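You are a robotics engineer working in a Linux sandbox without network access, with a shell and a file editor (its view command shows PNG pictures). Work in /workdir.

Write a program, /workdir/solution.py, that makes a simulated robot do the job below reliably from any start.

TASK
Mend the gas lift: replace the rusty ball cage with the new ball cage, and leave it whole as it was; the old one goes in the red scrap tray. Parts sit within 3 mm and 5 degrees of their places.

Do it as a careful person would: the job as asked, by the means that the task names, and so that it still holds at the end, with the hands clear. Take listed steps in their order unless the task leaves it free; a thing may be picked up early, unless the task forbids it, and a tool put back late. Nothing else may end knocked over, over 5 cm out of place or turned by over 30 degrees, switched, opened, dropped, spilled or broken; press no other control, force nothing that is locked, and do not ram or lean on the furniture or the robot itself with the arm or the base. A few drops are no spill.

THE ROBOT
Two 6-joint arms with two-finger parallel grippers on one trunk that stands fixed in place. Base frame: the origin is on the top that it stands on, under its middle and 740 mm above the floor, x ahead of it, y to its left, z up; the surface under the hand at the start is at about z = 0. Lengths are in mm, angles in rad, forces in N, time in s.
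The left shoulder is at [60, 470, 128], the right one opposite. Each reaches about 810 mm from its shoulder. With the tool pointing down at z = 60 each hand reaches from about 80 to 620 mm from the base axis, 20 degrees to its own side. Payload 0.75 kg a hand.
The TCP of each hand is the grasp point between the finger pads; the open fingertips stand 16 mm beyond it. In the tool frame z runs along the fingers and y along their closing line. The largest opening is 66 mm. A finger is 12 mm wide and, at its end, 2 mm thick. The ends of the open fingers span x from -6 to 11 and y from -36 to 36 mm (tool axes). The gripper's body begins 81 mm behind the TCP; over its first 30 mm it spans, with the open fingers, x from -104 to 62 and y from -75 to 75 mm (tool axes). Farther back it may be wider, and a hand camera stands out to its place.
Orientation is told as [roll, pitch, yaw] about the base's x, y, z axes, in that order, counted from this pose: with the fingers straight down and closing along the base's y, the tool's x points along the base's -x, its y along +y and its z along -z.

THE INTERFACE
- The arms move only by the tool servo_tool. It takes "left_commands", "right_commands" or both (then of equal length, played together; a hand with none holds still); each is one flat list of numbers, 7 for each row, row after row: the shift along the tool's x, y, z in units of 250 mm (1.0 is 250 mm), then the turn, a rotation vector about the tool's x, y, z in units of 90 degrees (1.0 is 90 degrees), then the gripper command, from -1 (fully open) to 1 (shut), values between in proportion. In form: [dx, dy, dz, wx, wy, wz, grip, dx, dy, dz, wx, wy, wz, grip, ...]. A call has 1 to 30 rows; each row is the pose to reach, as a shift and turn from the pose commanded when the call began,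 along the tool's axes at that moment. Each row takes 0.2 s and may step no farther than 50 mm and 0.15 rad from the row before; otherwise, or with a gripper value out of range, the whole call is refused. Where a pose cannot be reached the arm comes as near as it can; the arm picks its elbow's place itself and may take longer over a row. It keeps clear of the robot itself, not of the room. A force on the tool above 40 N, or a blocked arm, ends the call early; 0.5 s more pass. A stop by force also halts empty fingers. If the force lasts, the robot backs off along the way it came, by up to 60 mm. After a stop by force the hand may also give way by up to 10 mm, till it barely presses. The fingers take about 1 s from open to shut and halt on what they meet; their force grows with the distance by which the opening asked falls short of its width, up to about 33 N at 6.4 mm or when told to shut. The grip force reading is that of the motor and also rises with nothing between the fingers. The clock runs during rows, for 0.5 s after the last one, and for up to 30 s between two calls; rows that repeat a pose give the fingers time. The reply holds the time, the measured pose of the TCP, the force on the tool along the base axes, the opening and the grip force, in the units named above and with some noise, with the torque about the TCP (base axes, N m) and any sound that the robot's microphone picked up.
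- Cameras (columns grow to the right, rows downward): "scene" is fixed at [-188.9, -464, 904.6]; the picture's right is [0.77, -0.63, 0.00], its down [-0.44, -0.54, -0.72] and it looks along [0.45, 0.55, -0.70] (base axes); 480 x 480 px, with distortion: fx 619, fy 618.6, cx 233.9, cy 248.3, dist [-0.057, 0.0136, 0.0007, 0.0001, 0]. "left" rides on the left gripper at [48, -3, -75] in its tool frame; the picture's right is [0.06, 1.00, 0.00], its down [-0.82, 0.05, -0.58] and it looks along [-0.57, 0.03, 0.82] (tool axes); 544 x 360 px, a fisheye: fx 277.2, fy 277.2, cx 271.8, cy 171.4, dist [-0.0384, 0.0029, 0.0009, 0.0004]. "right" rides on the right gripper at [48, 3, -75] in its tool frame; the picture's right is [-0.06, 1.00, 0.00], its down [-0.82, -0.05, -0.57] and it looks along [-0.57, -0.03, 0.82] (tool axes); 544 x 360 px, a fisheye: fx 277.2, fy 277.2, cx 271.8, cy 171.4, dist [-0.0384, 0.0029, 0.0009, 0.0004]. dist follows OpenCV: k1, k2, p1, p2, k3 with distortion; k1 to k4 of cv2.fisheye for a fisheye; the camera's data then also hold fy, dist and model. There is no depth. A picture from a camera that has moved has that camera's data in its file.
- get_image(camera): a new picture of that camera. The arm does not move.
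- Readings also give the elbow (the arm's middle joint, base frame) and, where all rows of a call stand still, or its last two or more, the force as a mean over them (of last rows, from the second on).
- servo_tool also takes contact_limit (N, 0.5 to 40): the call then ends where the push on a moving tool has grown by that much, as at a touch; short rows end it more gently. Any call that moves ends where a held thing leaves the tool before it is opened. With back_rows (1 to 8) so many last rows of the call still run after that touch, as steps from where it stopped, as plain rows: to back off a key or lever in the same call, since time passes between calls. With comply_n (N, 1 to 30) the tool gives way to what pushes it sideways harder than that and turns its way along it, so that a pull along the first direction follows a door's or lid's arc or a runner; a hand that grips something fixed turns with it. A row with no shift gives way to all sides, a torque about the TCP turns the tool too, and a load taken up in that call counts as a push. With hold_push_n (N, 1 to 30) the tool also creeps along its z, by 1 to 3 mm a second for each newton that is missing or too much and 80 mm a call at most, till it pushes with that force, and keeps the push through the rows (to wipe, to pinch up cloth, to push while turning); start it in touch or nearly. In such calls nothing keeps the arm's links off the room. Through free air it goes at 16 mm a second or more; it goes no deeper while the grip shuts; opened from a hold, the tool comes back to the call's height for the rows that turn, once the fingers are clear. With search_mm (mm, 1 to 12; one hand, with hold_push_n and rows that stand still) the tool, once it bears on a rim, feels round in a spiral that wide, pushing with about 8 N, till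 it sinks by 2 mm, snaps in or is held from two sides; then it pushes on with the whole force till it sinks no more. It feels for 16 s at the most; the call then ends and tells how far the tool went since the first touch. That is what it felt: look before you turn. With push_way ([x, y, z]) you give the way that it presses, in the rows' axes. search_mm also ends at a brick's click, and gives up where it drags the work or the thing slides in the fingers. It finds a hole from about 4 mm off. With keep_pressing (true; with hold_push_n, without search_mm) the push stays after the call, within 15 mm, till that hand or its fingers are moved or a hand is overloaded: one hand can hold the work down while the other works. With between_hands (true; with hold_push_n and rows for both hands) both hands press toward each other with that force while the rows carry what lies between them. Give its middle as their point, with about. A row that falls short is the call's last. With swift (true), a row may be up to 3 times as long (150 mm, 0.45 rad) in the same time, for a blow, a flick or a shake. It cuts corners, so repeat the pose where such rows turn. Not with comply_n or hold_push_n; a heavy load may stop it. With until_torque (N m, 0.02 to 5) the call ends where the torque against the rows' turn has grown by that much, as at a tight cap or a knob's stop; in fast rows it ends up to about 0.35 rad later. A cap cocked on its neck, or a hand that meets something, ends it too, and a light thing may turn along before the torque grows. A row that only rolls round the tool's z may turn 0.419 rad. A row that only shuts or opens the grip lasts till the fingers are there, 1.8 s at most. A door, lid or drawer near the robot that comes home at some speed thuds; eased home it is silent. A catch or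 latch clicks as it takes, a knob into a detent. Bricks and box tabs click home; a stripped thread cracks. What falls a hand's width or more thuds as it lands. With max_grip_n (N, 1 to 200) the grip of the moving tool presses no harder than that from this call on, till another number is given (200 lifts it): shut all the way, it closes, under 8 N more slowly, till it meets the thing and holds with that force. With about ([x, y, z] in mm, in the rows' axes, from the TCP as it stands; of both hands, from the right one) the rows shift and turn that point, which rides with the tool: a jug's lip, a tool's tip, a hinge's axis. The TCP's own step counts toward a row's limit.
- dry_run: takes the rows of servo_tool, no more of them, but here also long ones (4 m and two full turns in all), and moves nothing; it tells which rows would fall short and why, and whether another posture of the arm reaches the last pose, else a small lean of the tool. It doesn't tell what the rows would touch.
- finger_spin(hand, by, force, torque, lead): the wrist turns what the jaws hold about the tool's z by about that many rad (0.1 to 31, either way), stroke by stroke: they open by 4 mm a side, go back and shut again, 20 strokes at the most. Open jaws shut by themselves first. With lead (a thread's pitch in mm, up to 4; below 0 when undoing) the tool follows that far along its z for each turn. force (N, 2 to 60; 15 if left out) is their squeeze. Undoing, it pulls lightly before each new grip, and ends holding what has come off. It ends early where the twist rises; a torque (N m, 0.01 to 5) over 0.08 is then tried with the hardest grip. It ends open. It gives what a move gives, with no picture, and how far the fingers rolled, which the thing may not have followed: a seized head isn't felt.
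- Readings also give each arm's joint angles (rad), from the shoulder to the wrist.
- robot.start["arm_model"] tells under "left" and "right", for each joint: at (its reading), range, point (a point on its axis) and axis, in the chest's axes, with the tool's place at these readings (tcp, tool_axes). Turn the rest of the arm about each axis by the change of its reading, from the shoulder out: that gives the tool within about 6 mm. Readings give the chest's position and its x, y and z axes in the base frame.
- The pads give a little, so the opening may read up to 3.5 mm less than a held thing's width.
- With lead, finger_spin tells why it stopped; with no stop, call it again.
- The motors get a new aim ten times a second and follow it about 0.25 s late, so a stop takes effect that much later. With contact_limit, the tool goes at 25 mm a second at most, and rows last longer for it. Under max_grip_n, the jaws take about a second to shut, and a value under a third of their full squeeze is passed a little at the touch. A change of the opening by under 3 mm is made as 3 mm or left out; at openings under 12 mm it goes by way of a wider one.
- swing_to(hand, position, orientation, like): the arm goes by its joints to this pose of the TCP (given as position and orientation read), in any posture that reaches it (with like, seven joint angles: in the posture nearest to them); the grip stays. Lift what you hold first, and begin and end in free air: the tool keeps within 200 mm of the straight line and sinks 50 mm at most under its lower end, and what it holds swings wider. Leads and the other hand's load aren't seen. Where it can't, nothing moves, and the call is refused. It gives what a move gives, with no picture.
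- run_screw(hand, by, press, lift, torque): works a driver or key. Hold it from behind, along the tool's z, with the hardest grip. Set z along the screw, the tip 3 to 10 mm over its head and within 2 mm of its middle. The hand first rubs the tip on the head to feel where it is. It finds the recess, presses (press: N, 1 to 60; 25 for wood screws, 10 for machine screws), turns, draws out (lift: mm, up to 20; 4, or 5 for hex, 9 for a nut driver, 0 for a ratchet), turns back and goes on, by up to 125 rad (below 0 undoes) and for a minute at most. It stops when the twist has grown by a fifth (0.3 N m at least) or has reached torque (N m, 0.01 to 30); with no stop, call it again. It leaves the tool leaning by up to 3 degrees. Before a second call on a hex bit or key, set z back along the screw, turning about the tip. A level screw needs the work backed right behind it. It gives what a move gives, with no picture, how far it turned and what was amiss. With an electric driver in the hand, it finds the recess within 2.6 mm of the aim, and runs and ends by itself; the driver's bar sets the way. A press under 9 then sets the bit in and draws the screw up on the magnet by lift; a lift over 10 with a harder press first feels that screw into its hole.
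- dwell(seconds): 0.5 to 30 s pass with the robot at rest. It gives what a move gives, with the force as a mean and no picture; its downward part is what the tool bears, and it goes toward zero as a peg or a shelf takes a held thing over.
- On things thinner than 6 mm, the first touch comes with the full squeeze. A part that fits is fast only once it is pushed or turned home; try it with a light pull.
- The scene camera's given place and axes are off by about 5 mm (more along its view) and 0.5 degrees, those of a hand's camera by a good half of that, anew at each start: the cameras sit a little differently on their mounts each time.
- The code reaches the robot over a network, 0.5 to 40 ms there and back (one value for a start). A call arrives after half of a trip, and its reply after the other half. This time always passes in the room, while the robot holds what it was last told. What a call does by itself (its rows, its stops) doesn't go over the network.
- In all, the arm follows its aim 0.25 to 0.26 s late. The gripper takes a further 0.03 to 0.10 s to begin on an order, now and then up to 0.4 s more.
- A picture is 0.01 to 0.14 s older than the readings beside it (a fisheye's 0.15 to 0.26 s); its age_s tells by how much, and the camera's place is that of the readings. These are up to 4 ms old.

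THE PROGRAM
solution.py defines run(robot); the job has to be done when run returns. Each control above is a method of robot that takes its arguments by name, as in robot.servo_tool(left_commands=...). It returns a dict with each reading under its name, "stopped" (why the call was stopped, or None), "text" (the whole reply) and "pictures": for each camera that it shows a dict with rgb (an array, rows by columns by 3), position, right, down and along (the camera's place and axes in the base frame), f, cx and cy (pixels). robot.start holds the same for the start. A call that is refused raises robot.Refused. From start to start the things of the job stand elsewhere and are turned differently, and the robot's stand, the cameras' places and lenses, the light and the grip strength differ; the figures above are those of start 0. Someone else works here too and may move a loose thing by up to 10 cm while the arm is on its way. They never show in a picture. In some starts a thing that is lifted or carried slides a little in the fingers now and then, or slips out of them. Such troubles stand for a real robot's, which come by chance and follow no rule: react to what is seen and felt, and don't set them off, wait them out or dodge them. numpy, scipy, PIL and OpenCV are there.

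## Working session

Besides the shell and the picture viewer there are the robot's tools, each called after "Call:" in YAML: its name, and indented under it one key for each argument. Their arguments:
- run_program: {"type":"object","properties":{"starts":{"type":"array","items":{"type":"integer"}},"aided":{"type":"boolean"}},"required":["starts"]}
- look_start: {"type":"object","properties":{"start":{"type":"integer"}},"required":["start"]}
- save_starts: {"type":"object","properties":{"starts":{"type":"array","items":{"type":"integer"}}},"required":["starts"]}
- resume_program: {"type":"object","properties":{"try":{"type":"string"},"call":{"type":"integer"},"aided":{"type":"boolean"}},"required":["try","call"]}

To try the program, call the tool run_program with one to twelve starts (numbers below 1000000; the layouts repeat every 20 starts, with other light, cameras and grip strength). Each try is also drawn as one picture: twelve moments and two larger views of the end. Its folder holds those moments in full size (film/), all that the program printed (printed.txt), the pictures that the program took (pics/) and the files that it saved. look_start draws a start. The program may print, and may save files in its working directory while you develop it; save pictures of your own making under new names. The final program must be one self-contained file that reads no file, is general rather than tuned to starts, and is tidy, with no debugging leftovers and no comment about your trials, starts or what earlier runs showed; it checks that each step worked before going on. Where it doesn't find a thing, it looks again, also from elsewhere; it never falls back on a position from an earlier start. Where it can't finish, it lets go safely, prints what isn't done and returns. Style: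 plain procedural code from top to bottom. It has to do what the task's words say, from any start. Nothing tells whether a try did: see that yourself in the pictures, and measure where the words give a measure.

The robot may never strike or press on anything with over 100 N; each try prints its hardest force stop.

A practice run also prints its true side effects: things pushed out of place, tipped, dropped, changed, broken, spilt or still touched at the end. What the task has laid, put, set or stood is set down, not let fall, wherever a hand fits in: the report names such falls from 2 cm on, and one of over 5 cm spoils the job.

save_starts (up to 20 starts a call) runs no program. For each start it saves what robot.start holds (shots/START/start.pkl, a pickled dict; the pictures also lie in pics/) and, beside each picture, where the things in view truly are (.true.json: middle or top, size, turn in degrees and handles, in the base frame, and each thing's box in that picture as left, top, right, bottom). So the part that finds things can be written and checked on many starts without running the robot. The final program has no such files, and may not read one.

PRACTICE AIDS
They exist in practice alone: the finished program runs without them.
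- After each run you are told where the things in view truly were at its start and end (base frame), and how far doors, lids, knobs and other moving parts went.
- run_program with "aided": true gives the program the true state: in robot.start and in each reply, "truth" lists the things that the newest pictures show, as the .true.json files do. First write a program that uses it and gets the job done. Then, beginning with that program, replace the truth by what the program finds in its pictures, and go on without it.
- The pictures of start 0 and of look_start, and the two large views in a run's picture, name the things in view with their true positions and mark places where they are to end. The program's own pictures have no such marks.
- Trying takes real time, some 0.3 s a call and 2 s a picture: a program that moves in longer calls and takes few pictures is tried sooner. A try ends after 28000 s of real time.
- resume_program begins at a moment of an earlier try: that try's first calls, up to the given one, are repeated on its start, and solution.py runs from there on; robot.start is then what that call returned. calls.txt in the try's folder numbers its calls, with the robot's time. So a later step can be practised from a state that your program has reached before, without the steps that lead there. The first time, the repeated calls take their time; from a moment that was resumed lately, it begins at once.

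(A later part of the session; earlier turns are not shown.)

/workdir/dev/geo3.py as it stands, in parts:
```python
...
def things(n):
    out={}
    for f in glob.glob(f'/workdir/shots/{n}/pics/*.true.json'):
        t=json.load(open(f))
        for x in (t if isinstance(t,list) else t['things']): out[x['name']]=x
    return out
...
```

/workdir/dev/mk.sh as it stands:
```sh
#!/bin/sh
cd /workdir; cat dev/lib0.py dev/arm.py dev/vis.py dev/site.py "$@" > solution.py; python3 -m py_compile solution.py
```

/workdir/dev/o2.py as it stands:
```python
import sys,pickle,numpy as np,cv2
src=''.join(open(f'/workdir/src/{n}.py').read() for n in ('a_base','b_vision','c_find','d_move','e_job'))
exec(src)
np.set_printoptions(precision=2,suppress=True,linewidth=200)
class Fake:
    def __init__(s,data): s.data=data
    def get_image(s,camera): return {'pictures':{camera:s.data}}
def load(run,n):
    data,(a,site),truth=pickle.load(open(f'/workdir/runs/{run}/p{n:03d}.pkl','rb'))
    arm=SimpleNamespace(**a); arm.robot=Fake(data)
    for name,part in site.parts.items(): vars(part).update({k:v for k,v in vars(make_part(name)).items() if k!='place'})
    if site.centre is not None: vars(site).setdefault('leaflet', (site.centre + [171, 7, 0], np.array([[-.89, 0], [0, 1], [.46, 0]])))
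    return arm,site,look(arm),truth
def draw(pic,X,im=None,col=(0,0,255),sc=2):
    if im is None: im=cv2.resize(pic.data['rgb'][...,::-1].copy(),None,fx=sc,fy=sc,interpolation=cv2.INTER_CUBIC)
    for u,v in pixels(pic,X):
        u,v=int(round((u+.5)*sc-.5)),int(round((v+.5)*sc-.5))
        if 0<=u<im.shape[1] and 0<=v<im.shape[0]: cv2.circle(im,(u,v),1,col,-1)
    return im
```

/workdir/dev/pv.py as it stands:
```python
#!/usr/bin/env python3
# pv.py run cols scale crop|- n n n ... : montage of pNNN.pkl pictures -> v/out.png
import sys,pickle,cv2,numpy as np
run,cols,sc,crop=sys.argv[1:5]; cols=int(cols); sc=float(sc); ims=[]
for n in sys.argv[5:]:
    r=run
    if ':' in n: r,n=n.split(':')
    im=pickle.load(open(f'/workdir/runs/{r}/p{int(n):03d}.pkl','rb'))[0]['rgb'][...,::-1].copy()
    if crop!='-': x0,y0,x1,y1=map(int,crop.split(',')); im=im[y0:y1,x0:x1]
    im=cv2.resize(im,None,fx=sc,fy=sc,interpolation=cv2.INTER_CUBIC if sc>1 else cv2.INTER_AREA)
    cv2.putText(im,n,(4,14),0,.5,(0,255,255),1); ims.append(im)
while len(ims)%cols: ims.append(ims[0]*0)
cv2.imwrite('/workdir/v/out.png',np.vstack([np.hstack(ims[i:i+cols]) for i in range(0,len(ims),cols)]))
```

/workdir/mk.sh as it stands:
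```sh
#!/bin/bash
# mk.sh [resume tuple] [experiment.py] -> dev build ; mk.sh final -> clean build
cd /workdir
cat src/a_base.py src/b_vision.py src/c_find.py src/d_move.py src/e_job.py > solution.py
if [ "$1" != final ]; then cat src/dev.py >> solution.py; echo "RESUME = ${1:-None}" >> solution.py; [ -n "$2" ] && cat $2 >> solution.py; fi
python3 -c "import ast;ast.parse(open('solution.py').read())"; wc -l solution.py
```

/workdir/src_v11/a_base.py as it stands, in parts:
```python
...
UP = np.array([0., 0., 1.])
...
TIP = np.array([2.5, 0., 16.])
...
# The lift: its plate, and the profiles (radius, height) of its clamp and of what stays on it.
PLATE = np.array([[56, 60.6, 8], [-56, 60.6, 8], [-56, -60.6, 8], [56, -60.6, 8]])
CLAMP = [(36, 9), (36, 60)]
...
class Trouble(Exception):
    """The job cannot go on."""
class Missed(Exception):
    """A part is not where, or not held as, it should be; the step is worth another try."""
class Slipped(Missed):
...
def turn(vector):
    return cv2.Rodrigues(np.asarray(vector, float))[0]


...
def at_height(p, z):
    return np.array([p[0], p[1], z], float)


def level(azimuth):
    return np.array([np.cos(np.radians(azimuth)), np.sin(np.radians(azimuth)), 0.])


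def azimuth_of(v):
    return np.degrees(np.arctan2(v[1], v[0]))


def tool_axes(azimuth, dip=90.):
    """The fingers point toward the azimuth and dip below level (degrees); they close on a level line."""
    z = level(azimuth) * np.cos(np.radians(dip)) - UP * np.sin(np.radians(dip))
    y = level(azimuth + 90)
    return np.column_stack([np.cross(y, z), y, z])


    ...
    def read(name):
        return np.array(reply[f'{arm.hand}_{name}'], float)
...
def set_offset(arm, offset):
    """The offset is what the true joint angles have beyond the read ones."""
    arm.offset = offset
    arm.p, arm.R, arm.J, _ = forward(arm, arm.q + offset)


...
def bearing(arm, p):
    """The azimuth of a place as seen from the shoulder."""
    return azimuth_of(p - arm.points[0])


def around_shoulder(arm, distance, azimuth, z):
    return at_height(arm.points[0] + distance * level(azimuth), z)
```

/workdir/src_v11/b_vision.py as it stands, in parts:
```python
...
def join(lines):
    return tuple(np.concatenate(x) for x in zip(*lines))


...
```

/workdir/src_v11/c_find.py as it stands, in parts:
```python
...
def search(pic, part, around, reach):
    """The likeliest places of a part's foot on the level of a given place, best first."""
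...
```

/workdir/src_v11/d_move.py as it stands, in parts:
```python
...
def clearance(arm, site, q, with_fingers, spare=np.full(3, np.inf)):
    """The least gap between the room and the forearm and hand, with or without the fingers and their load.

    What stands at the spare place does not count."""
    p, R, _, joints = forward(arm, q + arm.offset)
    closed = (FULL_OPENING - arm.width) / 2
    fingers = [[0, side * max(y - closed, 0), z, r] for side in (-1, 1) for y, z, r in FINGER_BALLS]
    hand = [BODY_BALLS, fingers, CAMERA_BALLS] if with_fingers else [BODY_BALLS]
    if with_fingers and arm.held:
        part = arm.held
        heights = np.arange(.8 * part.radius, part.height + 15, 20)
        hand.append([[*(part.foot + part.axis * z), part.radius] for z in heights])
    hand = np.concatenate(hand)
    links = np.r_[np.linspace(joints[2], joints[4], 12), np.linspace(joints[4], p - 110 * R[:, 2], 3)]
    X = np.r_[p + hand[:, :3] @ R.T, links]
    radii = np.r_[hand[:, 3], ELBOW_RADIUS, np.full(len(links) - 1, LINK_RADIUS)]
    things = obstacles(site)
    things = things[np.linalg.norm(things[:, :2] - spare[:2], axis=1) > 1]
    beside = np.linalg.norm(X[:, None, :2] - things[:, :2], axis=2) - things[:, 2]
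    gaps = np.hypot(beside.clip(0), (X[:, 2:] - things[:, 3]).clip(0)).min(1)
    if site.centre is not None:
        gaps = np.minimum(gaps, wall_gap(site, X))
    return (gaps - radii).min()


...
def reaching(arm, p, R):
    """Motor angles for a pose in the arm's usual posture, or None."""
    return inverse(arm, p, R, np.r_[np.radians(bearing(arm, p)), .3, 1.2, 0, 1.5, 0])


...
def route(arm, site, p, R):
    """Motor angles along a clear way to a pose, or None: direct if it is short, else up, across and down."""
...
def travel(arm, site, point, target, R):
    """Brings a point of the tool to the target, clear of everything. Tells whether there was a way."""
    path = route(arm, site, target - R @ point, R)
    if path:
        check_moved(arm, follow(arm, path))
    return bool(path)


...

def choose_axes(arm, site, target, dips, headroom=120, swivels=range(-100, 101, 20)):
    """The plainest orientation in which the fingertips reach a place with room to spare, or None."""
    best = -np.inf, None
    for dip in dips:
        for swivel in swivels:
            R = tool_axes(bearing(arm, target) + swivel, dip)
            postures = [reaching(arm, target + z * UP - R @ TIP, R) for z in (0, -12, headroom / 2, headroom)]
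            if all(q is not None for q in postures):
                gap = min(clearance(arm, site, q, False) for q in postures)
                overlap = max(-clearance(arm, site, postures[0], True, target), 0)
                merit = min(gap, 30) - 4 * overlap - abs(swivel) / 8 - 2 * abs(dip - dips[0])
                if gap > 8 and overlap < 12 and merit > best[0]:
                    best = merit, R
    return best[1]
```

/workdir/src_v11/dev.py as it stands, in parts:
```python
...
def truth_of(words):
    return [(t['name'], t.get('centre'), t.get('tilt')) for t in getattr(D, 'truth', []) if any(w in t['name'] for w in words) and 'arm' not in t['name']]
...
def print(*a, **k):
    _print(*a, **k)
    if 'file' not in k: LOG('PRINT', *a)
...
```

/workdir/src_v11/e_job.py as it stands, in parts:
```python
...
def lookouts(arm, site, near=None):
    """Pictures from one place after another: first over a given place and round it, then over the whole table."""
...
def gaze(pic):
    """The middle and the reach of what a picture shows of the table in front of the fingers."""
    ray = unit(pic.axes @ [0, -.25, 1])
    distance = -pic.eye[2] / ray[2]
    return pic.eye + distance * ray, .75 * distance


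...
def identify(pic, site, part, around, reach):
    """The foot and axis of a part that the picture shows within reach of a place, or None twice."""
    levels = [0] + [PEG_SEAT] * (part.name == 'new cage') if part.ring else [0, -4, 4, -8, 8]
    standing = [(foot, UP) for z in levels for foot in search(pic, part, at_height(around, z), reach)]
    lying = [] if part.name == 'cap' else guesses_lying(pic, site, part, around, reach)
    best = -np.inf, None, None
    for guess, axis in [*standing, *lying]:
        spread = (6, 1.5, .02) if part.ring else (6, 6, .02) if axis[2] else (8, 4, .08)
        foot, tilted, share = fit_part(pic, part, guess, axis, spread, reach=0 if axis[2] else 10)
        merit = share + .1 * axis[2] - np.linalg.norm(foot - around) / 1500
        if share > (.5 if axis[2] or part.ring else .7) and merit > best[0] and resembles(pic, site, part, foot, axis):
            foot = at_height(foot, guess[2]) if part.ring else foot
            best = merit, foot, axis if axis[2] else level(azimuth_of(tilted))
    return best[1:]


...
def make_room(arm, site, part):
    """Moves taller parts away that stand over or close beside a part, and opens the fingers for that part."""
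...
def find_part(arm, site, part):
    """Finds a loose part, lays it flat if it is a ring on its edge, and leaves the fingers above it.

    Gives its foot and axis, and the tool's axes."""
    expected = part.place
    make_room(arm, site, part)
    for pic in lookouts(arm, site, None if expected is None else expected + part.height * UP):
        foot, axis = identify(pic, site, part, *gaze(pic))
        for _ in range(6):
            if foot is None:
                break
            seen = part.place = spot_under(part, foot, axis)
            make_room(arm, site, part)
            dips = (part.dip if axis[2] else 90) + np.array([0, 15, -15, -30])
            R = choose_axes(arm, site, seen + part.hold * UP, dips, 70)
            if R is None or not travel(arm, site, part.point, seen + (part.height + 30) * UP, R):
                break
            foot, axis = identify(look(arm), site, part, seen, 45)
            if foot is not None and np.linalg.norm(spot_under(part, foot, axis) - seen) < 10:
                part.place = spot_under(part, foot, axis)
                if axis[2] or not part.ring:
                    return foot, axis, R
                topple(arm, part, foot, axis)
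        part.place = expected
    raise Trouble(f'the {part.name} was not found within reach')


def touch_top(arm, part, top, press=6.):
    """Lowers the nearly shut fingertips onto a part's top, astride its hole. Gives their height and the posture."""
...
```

```bash
cd /workdir; grep -n "===== rusty" -A400 runs/051_start165/log.txt | grep -vE "nudge|fit_part rusty cage 0.4|grip " | cut -c1-170 | sed -n 10,60p; echo ------; grep -n "===== column park" -A600 runs/051_start170/log.txt | grep -E "=====|PRINT|TEXT|look p|identify|FELT|GRASPED|fit_part fibre washer 0.[5-9]" | cut -c1-190 | head -60
```

```text
525-[ 346  364.6] descend [ 251.2 -112.5  222.4] to [ 251.7 -111.5  218.0] () F [-0.1 -1.1 -1.1]
529-[ 349  366.8] descended False miss [-0.0 -0.1 -1.4]
530-[ 350  368.1] slide [ 251.6 -111.7  223.5] miss [-0.7 -1.2 -0.0] F [-2.6 -5.8 -5.1]
531-[ 350  368.1] descend [ 250.9 -112.9  223.5] to [ 251.7 -111.5  218.0] () F [-2.6 -5.8 -5.1]
535-[ 353  370.2] descended False miss [-0.0  0.7  0.5]
537-[ 354  371.6] GRASPED rusty cage w 21.3 tip-foot [0.2 0.5 2.1]
538-[ 355  373.5] slide [ 251.9 -111.0  263.5] miss [-0.6 -0.0  0.7] F [-3.0 -7.0 -7.9]
539-[ 356  375.0] travel True [ 290.6 -101.1  280.0] miss [-0.9 -0.5  2.9] [ 0.1 -0.2  0.2] sag [-4.3  0.5  1.4  9.8 -5.7 -4.1]
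540-[ 357  375.0] look p025 tip [ 289.7 -101.6  282.9] w 21.3 [('rusty', [290.0, -112.0, 285.0], 0)]
541-[ 357  375.0] tray [256.1 110.6   4.0] 0.16
542-[ 358  377.4] travel True [ 398.9 -205.3  280.0] miss [-1.2 -0.7  3.4] [ 0.2 -0.2  0.1] sag [-4.3  1.3  1.9  9.7 -6.3 -3.9]
543-[ 359  377.4] look p026 tip [ 397.8 -206.0  283.4] w 21.1 [('rusty', [396.0, -216.0, 284.0], 1)]
544-[ 359  377.4] tray [261.6 108.1   4.0] 0.61
545-[ 360  377.4] STOPPED stopped in row 9 (right hand): the held thing left the tool; the commanded pose is now the measured one
546-[ 360  377.4] TEXT ['heard: thud']
547-[ 360  380.9] PRINT rusty cage: it slipped out of the fingers; trying again
549-[ 362  385.4] travel True [271.3 -48.3 170.0] miss [0.5 0.3 6.0] [ 1.3  0.1 -0.0] sag [-3.5  3.5  1.6  8.0 -5.2 -3.4]
550-[ 363  385.4] look p027 tip [271.8 -48.0 176.0] w 37.0 
551-[ 363  385.4] fit_part rusty cage 0.52 [ 291.0 -124.7    0.2] d [ 0.8 -0.0  0.2] tilt [0.0 0.1]
552-[ 363  385.4] fit_part rusty cage 0.52 [139.6  12.6  -0.2] d [ 0.3  1.4 -0.2] tilt [-0.1 -0.0]
554-[ 363  385.4] fit_part rusty cage 0.64 [147.8  59.3   0.1] d [-2.4  3.3  0.1] tilt [-0.1 -0.0]
555-[ 363  385.4] identify rusty cage [147.8  59.3   0.0] [0.0 0.0 1.0]
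557-[ 365  393.5] travel True [147.8  59.3  35.3] miss [0.8 2.2 7.7] [ 1.0 -0.0  0.0] sag [-3.2  8.9  2.2  7.6 -3.9 -3.0]
558-[ 366  393.5] look p028 tip [148.6  61.4  43.0] w 37.0 
559-[ 366  393.5] identify rusty cage None None
560-[ 367  399.0] travel True [177.4 -79.6 170.0] miss [-0.3  0.6 -1.7] [ 0.2  0.3 -0.0] sag [-3.0  8.6  0.5  6.8 -3.0 -2.8]
561-[ 368  399.0] look p029 tip [177.0 -79.0 168.3] w 37.0 
562-[ 368  399.0] fit_part rusty cage 0.80 [151.2  55.2   0.0] d [-2.0  0.9  0.0] tilt [0.0 0.0]
563-[ 368  399.0] identify rusty cage None None
564-[ 369  402.6] travel True [ 290.6 -101.1  280.0] miss [0.9 0.8 2.6] [0.7 0.3 0.1] sag [-0.4  8.1  6.1  4.9 -3.5 -2.3]
565-[ 370  402.6] look p030 tip [ 291.5 -100.3  282.6] w 37.0 
566-[ 370  402.6] fit_part rusty cage 0.75 [ 292.7 -120.7    0.2] d [0.2 0.3 0.2] tilt [0.0 0.0]
567-[ 370  402.6] fit_part rusty cage 0.63 [151.7  64.6   0.1] d [-1.3  2.8  0.1] tilt [ 0.1 -0.0]
568-[ 370  402.6] fit_part rusty cage 0.59 [146.7 124.3   0.0] d [0.9 2.4 0.0] tilt [-0.0  0.1]
569-[ 370  402.6] identify rusty cage [ 292.7 -120.7    0.0] [0.0 0.0 1.0]
571-[ 372  408.5] travel True [ 398.9 -205.3  280.0] miss [-0.7 -2.0 -1.3] [ 0.3  0.7 -0.2] sag [ 2.9  8.7  4.5  3.1 -3.5 -2.1]
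572-[ 373  408.5] look p031 tip [ 398.3 -207.2  278.7] w 37.0 
573-[ 373  408.5] fit_part rusty cage 0.81 [ 299.0 -115.0    0.2] d [-0.7  0.5  0.2] tilt [ 0.1 -0.1]
574-[ 373  408.5] fit_part rusty cage 0.53 [154.3 119.1  -0.0] d [-1.9 -1.4 -0.0] tilt [-0.1  0.1]
575-[ 373  408.5] fit_part rusty cage 0.58 [159.6  66.8   0.2] d [-3.8  0.8  0.2] tilt [0.0 0.1]
576-[ 373  408.5] fit_part rusty cage 0.56 [229.7  77.2   0.2] d [2.3 4.1 0.2] tilt [0.0 0.0]
577-[ 373  408.5] identify rusty cage [ 299.0 -115.0    0.0] [0.0 0.0 1.0]
579-[ 375  414.2] travel True [ 176.4 -150.5  280.0] miss [-3.7 -0.4  1.8] [ 0.7 -0.1  0.4] sag [-0.8 13.6  1.4  2.7 -0.6 -2.4]
580-[ 376  414.2] look p032 tip [ 172.7 -150.9  281.8] w 37.0 
584-[ 376  414.2] identify rusty cage [121.3  75.9  11.6] [-1.0 -0.0  0.0]
586-[ 378  422.1] travel True [118.6  75.9  35.3] miss [-0.6 -0.6  2.4] [ 0.2 -0.2  0.2] sag [-1.1 17.3  0.0  3.2  0.1 -2.2]
587-[ 379  422.1] look p033 tip [118.0  75.3  37.7] w 37.0 
588-[ 379  422.1] identify rusty cage None None
589-[ 380  426.5] travel True [143.3 -78.7 280.0] miss [-1.5  1.6 -2.9] [-0.2 -0.0  0.2] sag [-1.9 15.4 -1.3  3.4  0.7 -3.0]
590-[ 381  426.5] look p034 tip [141.8 -77.2 277.1] w 37.0 
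591-[ 381  426.5] fit_part rusty cage 0.51 [145.6 110.8  -0.1] d [ 0.3  1.2 -0.1] tilt [0.0 0.1]
------
172:[ 110  124.6] ===== column park real 144
175-[ 113  130.5] look p011 tip [ 282.3 -156.6  267.5] w 62.9 
190-[ 124  141.2] FELT column 0.3 at 233.3 tip [ 285.5 -154.9  233.3] ()
194-[ 128  147.7] look p012 tip [ 286.1 -152.9  183.7] w 62.5 
205-[ 135  153.3] GRASPED column w 49.6 tip-foot [ -0.0   1.2 103.9]
207-[ 137  157.7] look p013 tip [ 286.3 -149.7  361.5] w 49.2 [('outer', [287.0, -156.0, 342.0], 1), ('colum', [310.0, -472.0, 18.0], 0)]
211-[ 139  162.6] look p014 tip [ 476.4 -397.1  208.3] w 49.2 [('outer', [474.0, -401.0, 188.0], 1), ('colum', [310.0, -472.0, 18.0], 0)]
232-[ 155  178.3] ===== fibre washer park real 215
235-[ 158  183.9] look p015 tip [ 285.3 -155.7  265.5] w 37.4 
245-[ 158  183.9] fit_part fibre washer 0.51 [ 275.7 -152.9  237.9] d [-3.3 -0.4 -0.0] tilt [-55.1  15.8]
270-[ 171  195.6] FELT fibre washer -3.7 at 225.8 tip [ 284.2 -154.1  226.1] ()
272-[ 172  197.6] PRINT fibre washer: it is not on the lift; trying again
273:[ 172  197.6] ===== column park real 232
276-[ 175  202.8] look p016 tip [ 467.4 -397.9  228.3] w 63.3 
282-[ 175  202.8] identify column [ 474.6 -399.2   -4.9] [0.0 0.0 1.0]
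285-[ 178  207.0] look p017 tip [ 477.3 -400.4  180.6] w 63.3 
290-[ 178  207.0] identify column [ 475.5 -398.8   -3.4] [0.0 0.0 1.0]
292-[ 180  209.8] look p018 tip [ 477.3 -398.1  111.6] w 63.3 
317-[ 201  225.7] GRASPED column w 49.2 tip-foot [ -4.8  -1.7 109.9]
320-[ 204  229.8] look p019 tip [ 431.0 -271.7  212.3] w 49.2 [('outer', [432.0, -276.0, 190.0], 1), ('colum', [310.0, -472.0, 18.0], 0)]
357-[ 219  248.3] look p020 tip [ 468.0 -398.5   76.2] w 37.4 
358-[ 219  248.3] identify fibre washer None None
360-[ 221  250.3] look p021 tip [ 476.0 -396.7  171.9] w 37.4 
361-[ 221  250.3] identify fibre washer None None
363-[ 223  252.5] look p022 tip [ 395.6 -339.9  165.6] w 37.4 
364-[ 223  252.5] identify fibre washer None None
366-[ 225  254.9] look p023 tip [ 419.4 -478.2  171.3] w 37.4 
367-[ 225  254.9] identify fibre washer None None
369-[ 227  259.9] look p024 tip [ 289.7 -102.0  283.9] w 37.4 
371-[ 227  259.9] identify fibre washer None None
373-[ 229  263.4] look p025 tip [ 398.2 -204.9  280.2] w 37.4 
374-[ 229  263.4] identify fibre washer None None
376-[ 231  266.6] look p026 tip [ 175.8 -151.7  280.3] w 37.4 
378-[ 231  266.6] identify fibre washer None None
380-[ 233  270.4] look p027 tip [140.9 -78.1 277.3] w 37.4 
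386-[ 233  270.4] identify fibre washer [235.7  31.4  11.9] [0.9 0.4 0.0]
389-[ 236  277.0] look p028 tip [241.9  32.6  35.3] w 37.4 
390-[ 236  277.0] identify fibre washer None None
392-[ 238  281.4] look p029 tip [ 234.7 -189.0  276.7] w 37.4 
393-[ 238  281.4] fit_part fibre washer 0.50 [368.5  -3.7   0.0] d [0.1 0.8 0.0] tilt [-0.0 -0.1]
395-[ 238  281.4] identify fibre washer None None
397-[ 240  284.0] look p030 tip [ 347.0 -305.9  280.0] w 37.4 
398-[ 240  284.0] identify fibre washer None None
400-[ 242  287.6] look p031 tip [ 114.7 -145.2  279.1] w 37.4 
402-[ 242  287.6] fit_part fibre washer 0.51 [169.2 127.6   0.2] d [-0.2  4.9  0.2] tilt [-0.0  0.0]
403-[ 242  287.6] identify fibre washer None None
405-[ 244  291.2] look p032 tip [ 252.8 -240.2  278.0] w 37.4 
407-[ 244  291.2] fit_part fibre washer 0.54 [ 297.5 -395.7   -0.2] d [-0.5 -1.3 -0.2] tilt [ 0.1 -0.1]
408-[ 244  291.2] fit_part fibre washer 0.59 [ 271.6 -335.7    0.2] d [-0.1  1.5  0.2] tilt [-0.0  0.1]
409-[ 244  291.2] identify fibre washer None None
411-[ 246  294.7] look p033 tip [ 296.0 -360.5  278.8] w 37.4 
413-[ 246  294.7] fit_part fibre washer 0.61 [ 274.2 -339.8    0.2] d [ 0.6 -1.2  0.2] tilt [ 0.0 -0.0]
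414-[ 246  294.7] identify fibre washer None None
416-[ 248  297.9] look p034 tip [ 281.5 -451.5  279.9] w 37.4 
417-[ 248  297.9] fit_part fibre washer 0.52 [ 299.7 -392.3   -0.2] d [ 1.0  1.9 -0.2] tilt [-0.0 -0.0]
419-[ 248  297.9] identify fibre washer None None
421-[ 250  301.4] look p035 tip [ 457.2 -414.6  285.7] w 37.4 
422-[ 250  301.4] identify fibre washer None None
424-[ 252  304.5] look p036 tip [ 345.0 -304.9  279.7] w 37.4 
427-[ 252  304.5] identify fibre washer None None
```

```bash
cd /workdir && python3 - <<'E'
exec(open('/workdir/dev/o2.py').read())
for n in (11,13,14,15,16,18,19,20,21,24):
    arm,site,pic,truth=load('051_start170',n)
    print(n,[(t['name'],t.get('centre'),t.get('tilt')) for t in truth if 'fibre' in t['name'] or 'outer' in t['name']])
E
python3 dev/pv.py 051_start170 3 0.9 - 13 14 15 19 20 21 051_start165:27 051_start165:30 051_start165:31
```

```text
11 [('outer column', [288.0, -158.0, 153.0], 0)]
13 [('outer column', [287.0, -156.0, 342.0], 1)]
14 [('outer column', [474.0, -401.0, 188.0], 1)]
15 [('outer column', [473.0, -403.0, 80.0], 0)]
16 [('outer column', [473.0, -403.0, 80.0], 0)]
18 [('outer column', [473.0, -403.0, 80.0], 0)]
19 [('outer column', [432.0, -276.0, 190.0], 1)]
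20 [('outer column', [432.0, -278.0, 80.0], 0)]
21 [('outer column', [432.0, -278.0, 80.0], 0)]
24 [('outer column', [432.0, -278.0, 80.0], 0)]
```

View /workdir/v/out.png

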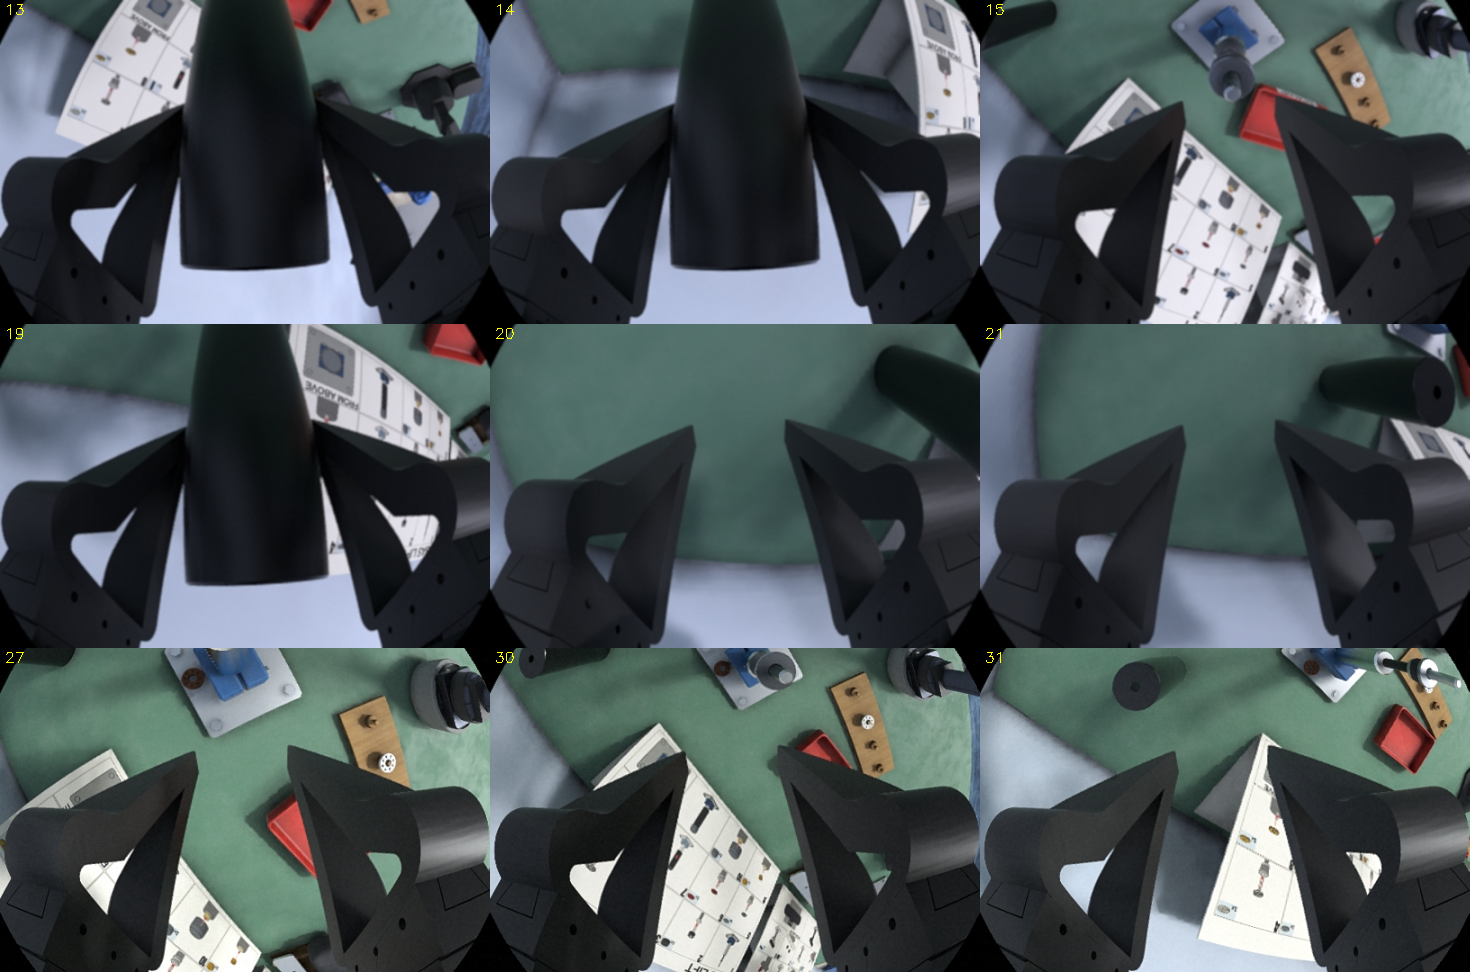

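```bash
cd /workdir && sed -n 292,356p runs/051_start170/log.txt | cut -c1-150 | grep -vE "fit_part" | head -32; python3 - <<'E'
import pickle
data,state,truth=pickle.load(open('/workdir/runs/051_start170/p020.pkl','rb'))
pickle.dump((state,20),open('/workdir/runs/051_start170/s_219.pkl','wb'))
E
cat > dev/exp170.py <<'E'
def experiment(arm, site):
    w, c = site.parts['fibre washer'], site.parts['column']
    for k in range(3):
        w.place = c.place
        make_room(arm, site, w)
        pic = next(lookouts(arm, site, w.place + w.height * UP))
        foot, axis = identify(pic, site, w, *gaze(pic))
        print(k, foot, axis, truth_of(['fibre']))
        if foot is not None: break
E
./mk.sh "('051_start170',219,4,5)" dev/exp170.py
```

```text
[ 180  209.8] look p018 tip [ 477.3 -398.1  111.6] w 63.3 
[ 180  209.8] descend [ 474.8 -398.5  115.9] to [ 473.2 -398.6  102.4] () F [ 0.6 -0.7  0.0]
[ 181  210.5]   nudge [-1.1 -0.1 -2.3] -> [ 475.3 -398.4  116.1] F [4.1 1.0 3.0] w 63.3
[ 182  211.2]   nudge [-1.5 -0.2 -2.0] -> [ 475.1 -398.6  114.9] F [ 2.8 -0.4  3.5] w 63.3
[ 183  212.1]   nudge [-1.3 -0.0 -2.2] -> [ 473.4 -398.2  112.3] F [2.5 0.8 2.3] w 63.3
[ 184  212.8]   nudge [-0.1 -0.3 -2.2] -> [ 473.6 -399.3  111.2] F [2.6 1.0 3.3] w 63.3
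[ 185  213.5]   nudge [-0.3  0.4 -2.4] -> [ 473.4 -400.3  108.8] F [ 2.9 -0.4  2.9] w 63.3
[ 186  214.2]   nudge [-0.1  1.1 -2.7] -> [ 470.8 -398.7  106.0] F [3.4 1.4 2.5] w 63.3
[ 187  215.0]   nudge [ 1.7  0.0 -2.7] -> [ 469.5 -399.5  104.5] F [0.7 0.2 0.5] w 63.3
[ 188  215.7]   nudge [ 2.6  0.6 -0.6] -> [ 470.7 -398.7  105.3] F [-0.9 -0.5 -0.5] w 63.3
[ 189  216.4]   nudge [ 1.8  0.0 -1.4] -> [ 471.4 -398.7  106.1] F [-5.8 -1.4 -2.3] w 63.3
[ 190  217.2]   nudge [ 1.3  0.1 -2.2] -> [ 471.3 -399.7  105.6] F [2.4 0.6 1.3] w 63.3
[ 191  217.9]   nudge [ 1.4  0.7 -1.7] -> [ 470.3 -399.6  105.1] F [3.4 0.0 0.1] w 63.3
[ 192  218.7]   nudge [ 2.0  0.7 -1.2] -> [ 469.6 -398.3  104.7] F [-3.5 -0.6 -0.3] w 63.3
[ 193  219.4]   nudge [ 2.5 -0.3 -0.8] -> [ 471.9 -399.2  106.2] F [-0.6  0.7  0.1] w 63.3
[ 194  220.2]   nudge [ 0.9  0.4 -2.3] -> [ 470.1 -399.4  105.2] F [1.4 0.8 0.7] w 63.3
[ 195  220.9]   nudge [ 2.2  0.5 -1.3] -> [ 470.2 -399.4  105.3] F [-4.1 -1.5 -2.7] w 63.3
[ 196  221.6]   nudge [ 2.1  0.5 -1.4] -> [ 470.4 -399.3  105.5] F [-4.4 -1.3 -2.2] w 63.3
[ 197  222.3]   nudge [ 2.0  0.4 -1.6] -> [ 470.5 -399.0  106.4] F [-4.9 -2.2 -2.7] w 63.3
[ 198  223.0]   nudge [ 1.9  0.3 -2.5] -> [ 470.9 -399.0  106.7] F [-0.4 -0.1  1.0] w 63.3
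[ 199  223.7]   nudge [ 1.6  0.2 -2.8] -> [ 470.8 -399.0  106.5] F [2.1 0.1 2.4] w 63.3
[ 199  223.7] descended True miss [-2.4 -0.3  4.1]
[ 200  224.4] ease tip [ 472.9 -399.6  101.7] F [-4.2 -0.2 -0.4]
[ 201  225.7] grip 0 -> 49.2 tip [ 473.2 -400.1  102.1] F [-5.2 -0.5  0.1]
[ 201  225.7] GRASPED column w 49.2 tip-foot [ -4.8  -1.7 109.9]
[ 202  227.5] slide [ 473.2 -400.1  137.1] miss [ 0.3 -0.9 -4.3] F [ 1.0  1.4 -4.9]
[ 203  229.8] travel True [ 430.9 -273.0  110.0] miss [-2.7 -0.6 -2.4] [-0.3  0.3  0.3] sag [-4.7  1.5 -5.2  7.0 -1.7 -2.9]
[ 204  229.8] look p019 tip [ 431.0 -271.7  212.3] w 49.2 [('outer', [432.0, -276.0, 190.0], 1), ('colum', [310.0, -472.0, 18.0], 0)]
[ 204  229.8] load column [ 53.8  -0.4 103.0] [-29.0   0.2]
[ 205  232.3] slide [ 430.9 -273.0   14.0] miss [ 0.6 -1.8 -1.0] F [ 4.0  1.8 -0.2]
[ 205  232.3] descend [ 431.5 -274.8   13.0] to [ 430.9 -273.0  -16.0] () F [ 4.0  1.8 -0.2]
[ 206  233.0]   nudge [-0.4  1.3 -2.2] -> [ 432.4 -274.0   11.6] F [ 4.8  1.8 -0.9] w 49.2
1427 solution.py
```

Call:
resume_program:
  try: "051_start170"
  call: 219
  aided: true

```text
start 170: the program ran to its end; ended at 353 s after 97 calls; force stops 0; side effects: none; picture: runs/052_start170/film.png
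truly, at the start (base frame, mm): new ball cage middle [167.0, 12.0, 22.0], turned -90.0 degrees; outer column middle [287.0, -157.0, 153.0], turned -90.0 degrees; column end cap middle [287.0, -157.0, 243.0], turned -90.0 degrees; red scrap tray top [304.0, 9.0, 4.0], turned -57.0 degrees; arm pad middle [342.0, 378.0, 37.0], turned -90.0 degrees; pad plate middle [420.0, 378.0, 21.0], turned -90.0 degrees; armrest leaflet middle [566.0, 533.0, 133.0], turned -90.0 degrees; armrest column middle [367.0, 764.0, 105.0], turned -90.0 degrees; height trigger middle [227.0, 738.0, 31.0], turned -90.0 degrees; post collar middle [292.0, 778.0, 24.0], turned -90.0 degrees
truly, at the end (base frame, mm): rubber bumper middle [287.0, -157.0, 206.0], turned -90.0 degrees; bearing race middle [287.0, -157.0, 214.0], turned -90.0 degrees; new ball cage middle [167.0, 12.0, 22.0], turned -90.0 degrees; bearing race middle [287.0, -157.0, 224.0], turned -90.0 degrees; fibre washer middle [474.0, -402.0, 2.0], turned 69.0 degrees; outer column middle [432.0, -277.0, 80.0], turned -113.0 degrees; red scrap tray top [304.0, 9.0, 4.0], turned -57.0 degrees; arm pad middle [342.0, 378.0, 37.0], turned -90.0 degrees; pad plate middle [420.0, 378.0, 21.0], turned -90.0 degrees; armrest leaflet middle [566.0, 533.0, 133.0], turned -90.0 degrees; armrest column middle [367.0, 764.0, 105.0], turned -90.0 degrees; height trigger middle [227.0, 738.0, 31.0], turned -90.0 degrees; gas lift leaflet middle [537.0, 8.0, 133.0], turned -88.0 degrees; post collar middle [292.0, 778.0, 24.0], turned -90.0 degrees
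0 None None []
1 [ 472.8 -399.9    0.0] [0.0 0.0 1.0] [('fibre washer', [474.0, -402.0, 2.0], 0)]
```

```bash
cd /workdir && cat > dev/plate_test.py <<'E'
exec(open('/workdir/dev/o2.py').read())
import copy
arm0,site0,pic0,_=load('051_start165',27)
LEAF=pickle.load(open('/workdir/dev/leaf.pkl','rb'))
LIFTS={9:(217,-87),5:(252,-122),2:(287,-87),0:(287,-157),6:(358,-157)}
DIPS=90+np.array(eval(sys.argv[1]))
for n in eval(sys.argv[2]):
  for r in (40,50,62,80):
    out=[]
    for az in range(0,360,45):
        arm=copy.copy(arm0); site=copy.deepcopy(site0); arm.held=None; arm.width=37; set_offset(arm,np.zeros(6))
        lift=site.centre=at_height(LIFTS[n],0)
        lc,ly=LEAF[n]; site.leaflet=(lift+np.r_[lc[:2],0],np.column_stack([turn(ly*UP)@[-.89,0,.46],turn(ly*UP)@[0,1,0]]))
        arm.q=reaching(arm,around_shoulder(arm,435,58,280),tool_axes(58)); set_offset(arm,arm.offset)
        part=site.parts['rusty cage']; foot=part.place=lift+r*level(az)+(8 if r<65 else 0)*UP
        R=choose_axes(arm,site,foot+part.hold*UP,DIPS,70)
        if R is None: out.append('   none  '); continue
        ok=route(arm,site,foot+36*UP-R@TIP,R)
        a=azimuth_of(R[:,1])-90; dip=np.degrees(np.arctan2(-R[2,2],R[:,2]@level(a)))
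        out.append('%4.0f/%3.0f%s'%((a-bearing(arm,foot)+180)%360-180,dip,' ' if ok else '!'))
    print(n,r,' '.join(out),flush=True)
E
echo before; (timeout 250 python3 dev/plate_test.py "[0,15,-15,-30]" "[5,2]" >/tmp/a.txt & timeout 250 python3 dev/plate_test.py "[0,15,-15,-30]" "[6]" > /tmp/b.txt; wait); cat /tmp/a.txt /tmp/b.txt
python3 - <<'E'
def sub(f,a,b):
    s=open(f).read(); assert s.count(a)==1,(f,a); open(f,'w').write(s.replace(a,b))
sub('src/d_move.py','''    things = things[np.linalg.norm(things[:, :2] - spare[:2], axis=1) > 1]''','''    things = things[np.linalg.norm(things[:, :2] - spare[:2], axis=1) > things[:, 2] + 8]''')
E
echo after; (timeout 300 python3 dev/plate_test.py "[0,15,-15,-30,30,-40]" "[5,2]" >/tmp/a.txt & timeout 300 python3 dev/plate_test.py "[0,15,-15,-30,30,-40]" "[6,9]" > /tmp/b.txt; wait); cat /tmp/a.txt /tmp/b.txt
```

```text
before
5 40    none      none      none      none      none      none      none      none  
5 50    none      none      none      none      none      none      none      none  
5 62    none      none      none     60/105   100/105   -20/ 60    20/ 60   -80/105 
5 80    none    -60/105    60/105    40/105    80/105   -20/ 60  -100/105     none  
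2 40    none      none      none      none      none      none      none      none  
2 50    none      none      none      none      none      none      none      none  
2 62    none      none     40/105!   60/105   100/105   -20/ 60    20/ 60  -100/105 
2 80    none      none     60/105    60/105   100/105   -20/ 60  -100/105     none  
6 40    none      none      none      none      none      none      none      none  
6 50    none      none      none      none      none      none      none      none  
6 62    none      none     40/105    80/105   100/105     0/ 60     none      none  
6 80    none      none     40/105    60/105   100/105     0/ 60     none      none  
after
5 40 -100/120     none     40/120    40/120   100/120     0/ 50  -100/120  -100/120 
5 50 -100/120     none     40/120    40/120    80/120     0/ 50  -100/120    60/ 50 
5 62 -100/120     none     40/120    60/105   100/105     0/ 50!   20/ 50   -80/105 
5 80    none    -60/105    60/105    40/105    80/105   -20/ 60  -100/105    40/ 50 
2 40    none      none     40/120!   60/120   100/120     0/ 50  -100/120    60/ 50 
2 50    none      none     40/120    40/120    80/120     0/ 50  -100/120    40/ 50 
2 62    none      none     40/105!   60/105   100/105     0/ 50!   20/ 50  -100/105 
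2 80    none      none     60/105    60/105   100/105   -20/ 60  -100/105     none  
6 40    none      none     40/120!   60/120   100/120     0/ 50     none      none  
6 50    none     60/120    40/120    60/120   100/120     0/ 50     none      none  
6 62    none     60/120    40/105    80/105   100/105     0/ 50     none      none  
6 80    none     60/120    40/105    60/105   100/105     0/ 60     none      none  
9 40    none      none     40/120    40/120   -60/ 50     0/ 50! -100/120    60/ 50 
9 50    none      none     40/120    20/120   -40/ 50   -20/ 50! -100/120  -100/120 
9 62    none      none     40/120    40/105    80/105   -20/ 50!    0/ 50! -100/105 
9 80    none      none     60/105    20/105   -40/ 50   -20/ 60    20/ 60  -100/105 
```

```bash
cd /workdir && python3 - <<'E'
def sub(f,a,b):
    s=open(f).read(); assert s.count(a)==1,(f,a); open(f,'w').write(s.replace(a,b))
s=open('src/d_move.py').read()
i=s.index('def choose_axes(')
s=s[:i]+'''def workable_axes(arm, site, target, dips, headroom, swivels):
    """The orientations in which the fingertips reach a place with room to spare, plainest first."""
    found = []
    for dip in dips:
        for swivel in swivels:
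            R = tool_axes(bearing(arm, target) + swivel, dip)
            postures = [reaching(arm, target + z * UP - R @ TIP, R) for z in (0, -12, headroom / 2, headroom)]
            if all(q is not None for q in postures):
                gap = min(clearance(arm, site, q, False) for q in postures)
                overlap = max(-clearance(arm, site, postures[0], True, target), 0)
                if gap > 8 and overlap < 12:
                    found.append((4 * overlap + abs(swivel) / 8 + 2 * abs(dip - dips[0]) - min(gap, 30), R))
    return [R for _, R in sorted(found, key=lambda choice: choice[0])]


def choose_axes(arm, site, target, dips, headroom=120, swivels=range(-100, 101, 20)):
    return next(iter(workable_axes(arm, site, target, dips, headroom, swivels)), None)


def approach(arm, site, part, spot, dip):
    """Brings the fingers above a loose part, tilted where something stands close by. Gives the tool's axes, or None."""
    for tilts, swivel in (([0, 15, -15, -30], 100), ([0, 15, -15, 30, -30, -40], 160)):
        dips, swivels = dip + np.array(tilts), range(-swivel, swivel + 1, 20)
        for R in workable_axes(arm, site, spot + part.hold * UP, dips, 70, swivels)[:4]:
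            if travel(arm, site, part.point, spot + (part.height + 30) * UP, R):
                return R
    return None
'''
open('src/d_move.py','w').write(s)
sub('src/d_move.py',"    What stands at the spare place does not count.","    What stands at or right beside the spare place does not count.")
sub('src/e_job.py','''            dips = (part.dip if axis[2] else 90) + np.array([0, 15, -15, -30])
            R = choose_axes(arm, site, seen + part.hold * UP, dips, 70)
            if R is None or not travel(arm, site, part.point, seen + (part.height + 30) * UP, R):
                break
''','''            R = approach(arm, site, part, seen, part.dip if axis[2] else 90)
            if R is None:
                break
''')
sub('src/e_job.py','''    lying = [] if part.name == 'cap' else''','''    if part.ring:
        standing += [(foot, UP) for foot in search(pic, part, at_height(site.centre, PLATE_TOP), 60)
                     if np.linalg.norm((foot - site.centre)[:2]) < 68 and np.linalg.norm(foot - around) < reach + 30]
    lying = [] if part.name == 'cap' else''')
sub('src/a_base.py','''PLATE = np.array([[56, 60.6, 8], [-56, 60.6, 8], [-56, -60.6, 8], [56, -60.6, 8]])''','''PLATE_TOP = 8
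PLATE = np.array([[x * 56, y * 60.6, PLATE_TOP] for x, y in ((1, 1), (-1, 1), (-1, -1), (1, -1))])''')
sub('src/e_job.py','''        part.place = expected
    raise Trouble(f'the {part.name} was not found within reach')''','''        part.place = expected
    if part.name == 'fibre washer' and site.parts['column'].place is not None:
        part.place = site.parts['column'].place
        raise Missed('it is not in sight and may still be inside the column')
    raise Trouble(f'the {part.name} was not found within reach')''')
s=open('dev/plate_test.py').read()
s=s.replace("""        R=choose_axes(arm,site,foot+part.hold*UP,DIPS,70)
""","""        R=approach(arm,site,part,foot,90)
""").replace("        ok=route(arm,site,foot+36*UP-R@TIP,R)\n","""        part.place=None; arm.held=part; part.foot=TIP.copy(); part.axis=R.T@UP; arm.width=22
        sp=around_shoulder(arm,315,20,110); Rp=choose_axes(arm,site,at_height(sp,2),[np.degrees(np.arctan2(-part.axis[2], -part.axis[0]))]); ok=Rp is not None and route(arm,site,sp-Rp@TIP,Rp)
""").replace("DIPS=90+np.array(eval(sys.argv[1]))","""def travel(arm,site,point,target,R):
    path=route(arm,site,target-R@point,R)
    if path: arm.q=path[-1]; set_offset(arm,arm.offset)
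    return bool(path)""").replace("sys.argv[2]","sys.argv[1]")
open('dev/plate_test.py','w').write(s)
E
time (timeout 550 python3 dev/plate_test.py "[5,2]" >/tmp/a.txt 2>&1 & timeout 550 python3 dev/plate_test.py "[6,9]" > /tmp/b.txt 2>&1; wait); cat /tmp/a.txt /tmp/b.txt
```

```text
5 40 -100/120   140/ 50    40/120!   40/120!  100/120!  140/120! -140/120  -100/120 
5 50 -100/120   140/ 50    40/120!   40/120!   80/120!  140/120! -140/120  -140/120 
5 62  120/ 60   120/ 50    40/120!   60/105!  100/105!  -20/ 60    20/ 60   -80/105 
5 80    none    -60/105    60/105    40/105    80/105!  -20/ 60  -100/105  -140/105 
2 40    none      none     60/120!   60/120!  100/120!  140/120! -140/120  -120/120 
2 50 -120/120     none     40/120!   40/120!   80/120!  140/120! -140/120  -160/120 
2 62    none      none     40/120!   60/105   100/105!  -20/ 60    20/ 60  -100/105 
2 80    none      none     60/105    60/105   100/105!  -20/ 60  -100/105  -160/120 
6 40    none      none     60/120!   60/120!  120/120!  160/120!    none      none  
6 50    none     60/120!   40/120!   60/120!  100/120!  160/120!    none      none  
6 62    none     60/120!   40/105    80/105!  100/105!    0/ 60     none      none  
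6 80    none     60/120!   40/105    60/105   100/105!    0/ 60   160/120     none  
9 40 -120/120   140/ 50!   40/120!   40/120!  140/120!  140/120! -140/120  -120/120 
9 50 -120/120   120/ 50    40/120!   20/120   140/120!  140/120! -120/120  -120/120 
9 62  120/ 60     none     40/120!   40/105    80/105!  -20/ 60!   20/ 60  -100/105 
9 80    none      none     60/105    20/105   -40/ 60   -20/ 60    20/ 60  -100/105 
real	2m7.715s
user	4m11.694s
sys	0m0.052s
```

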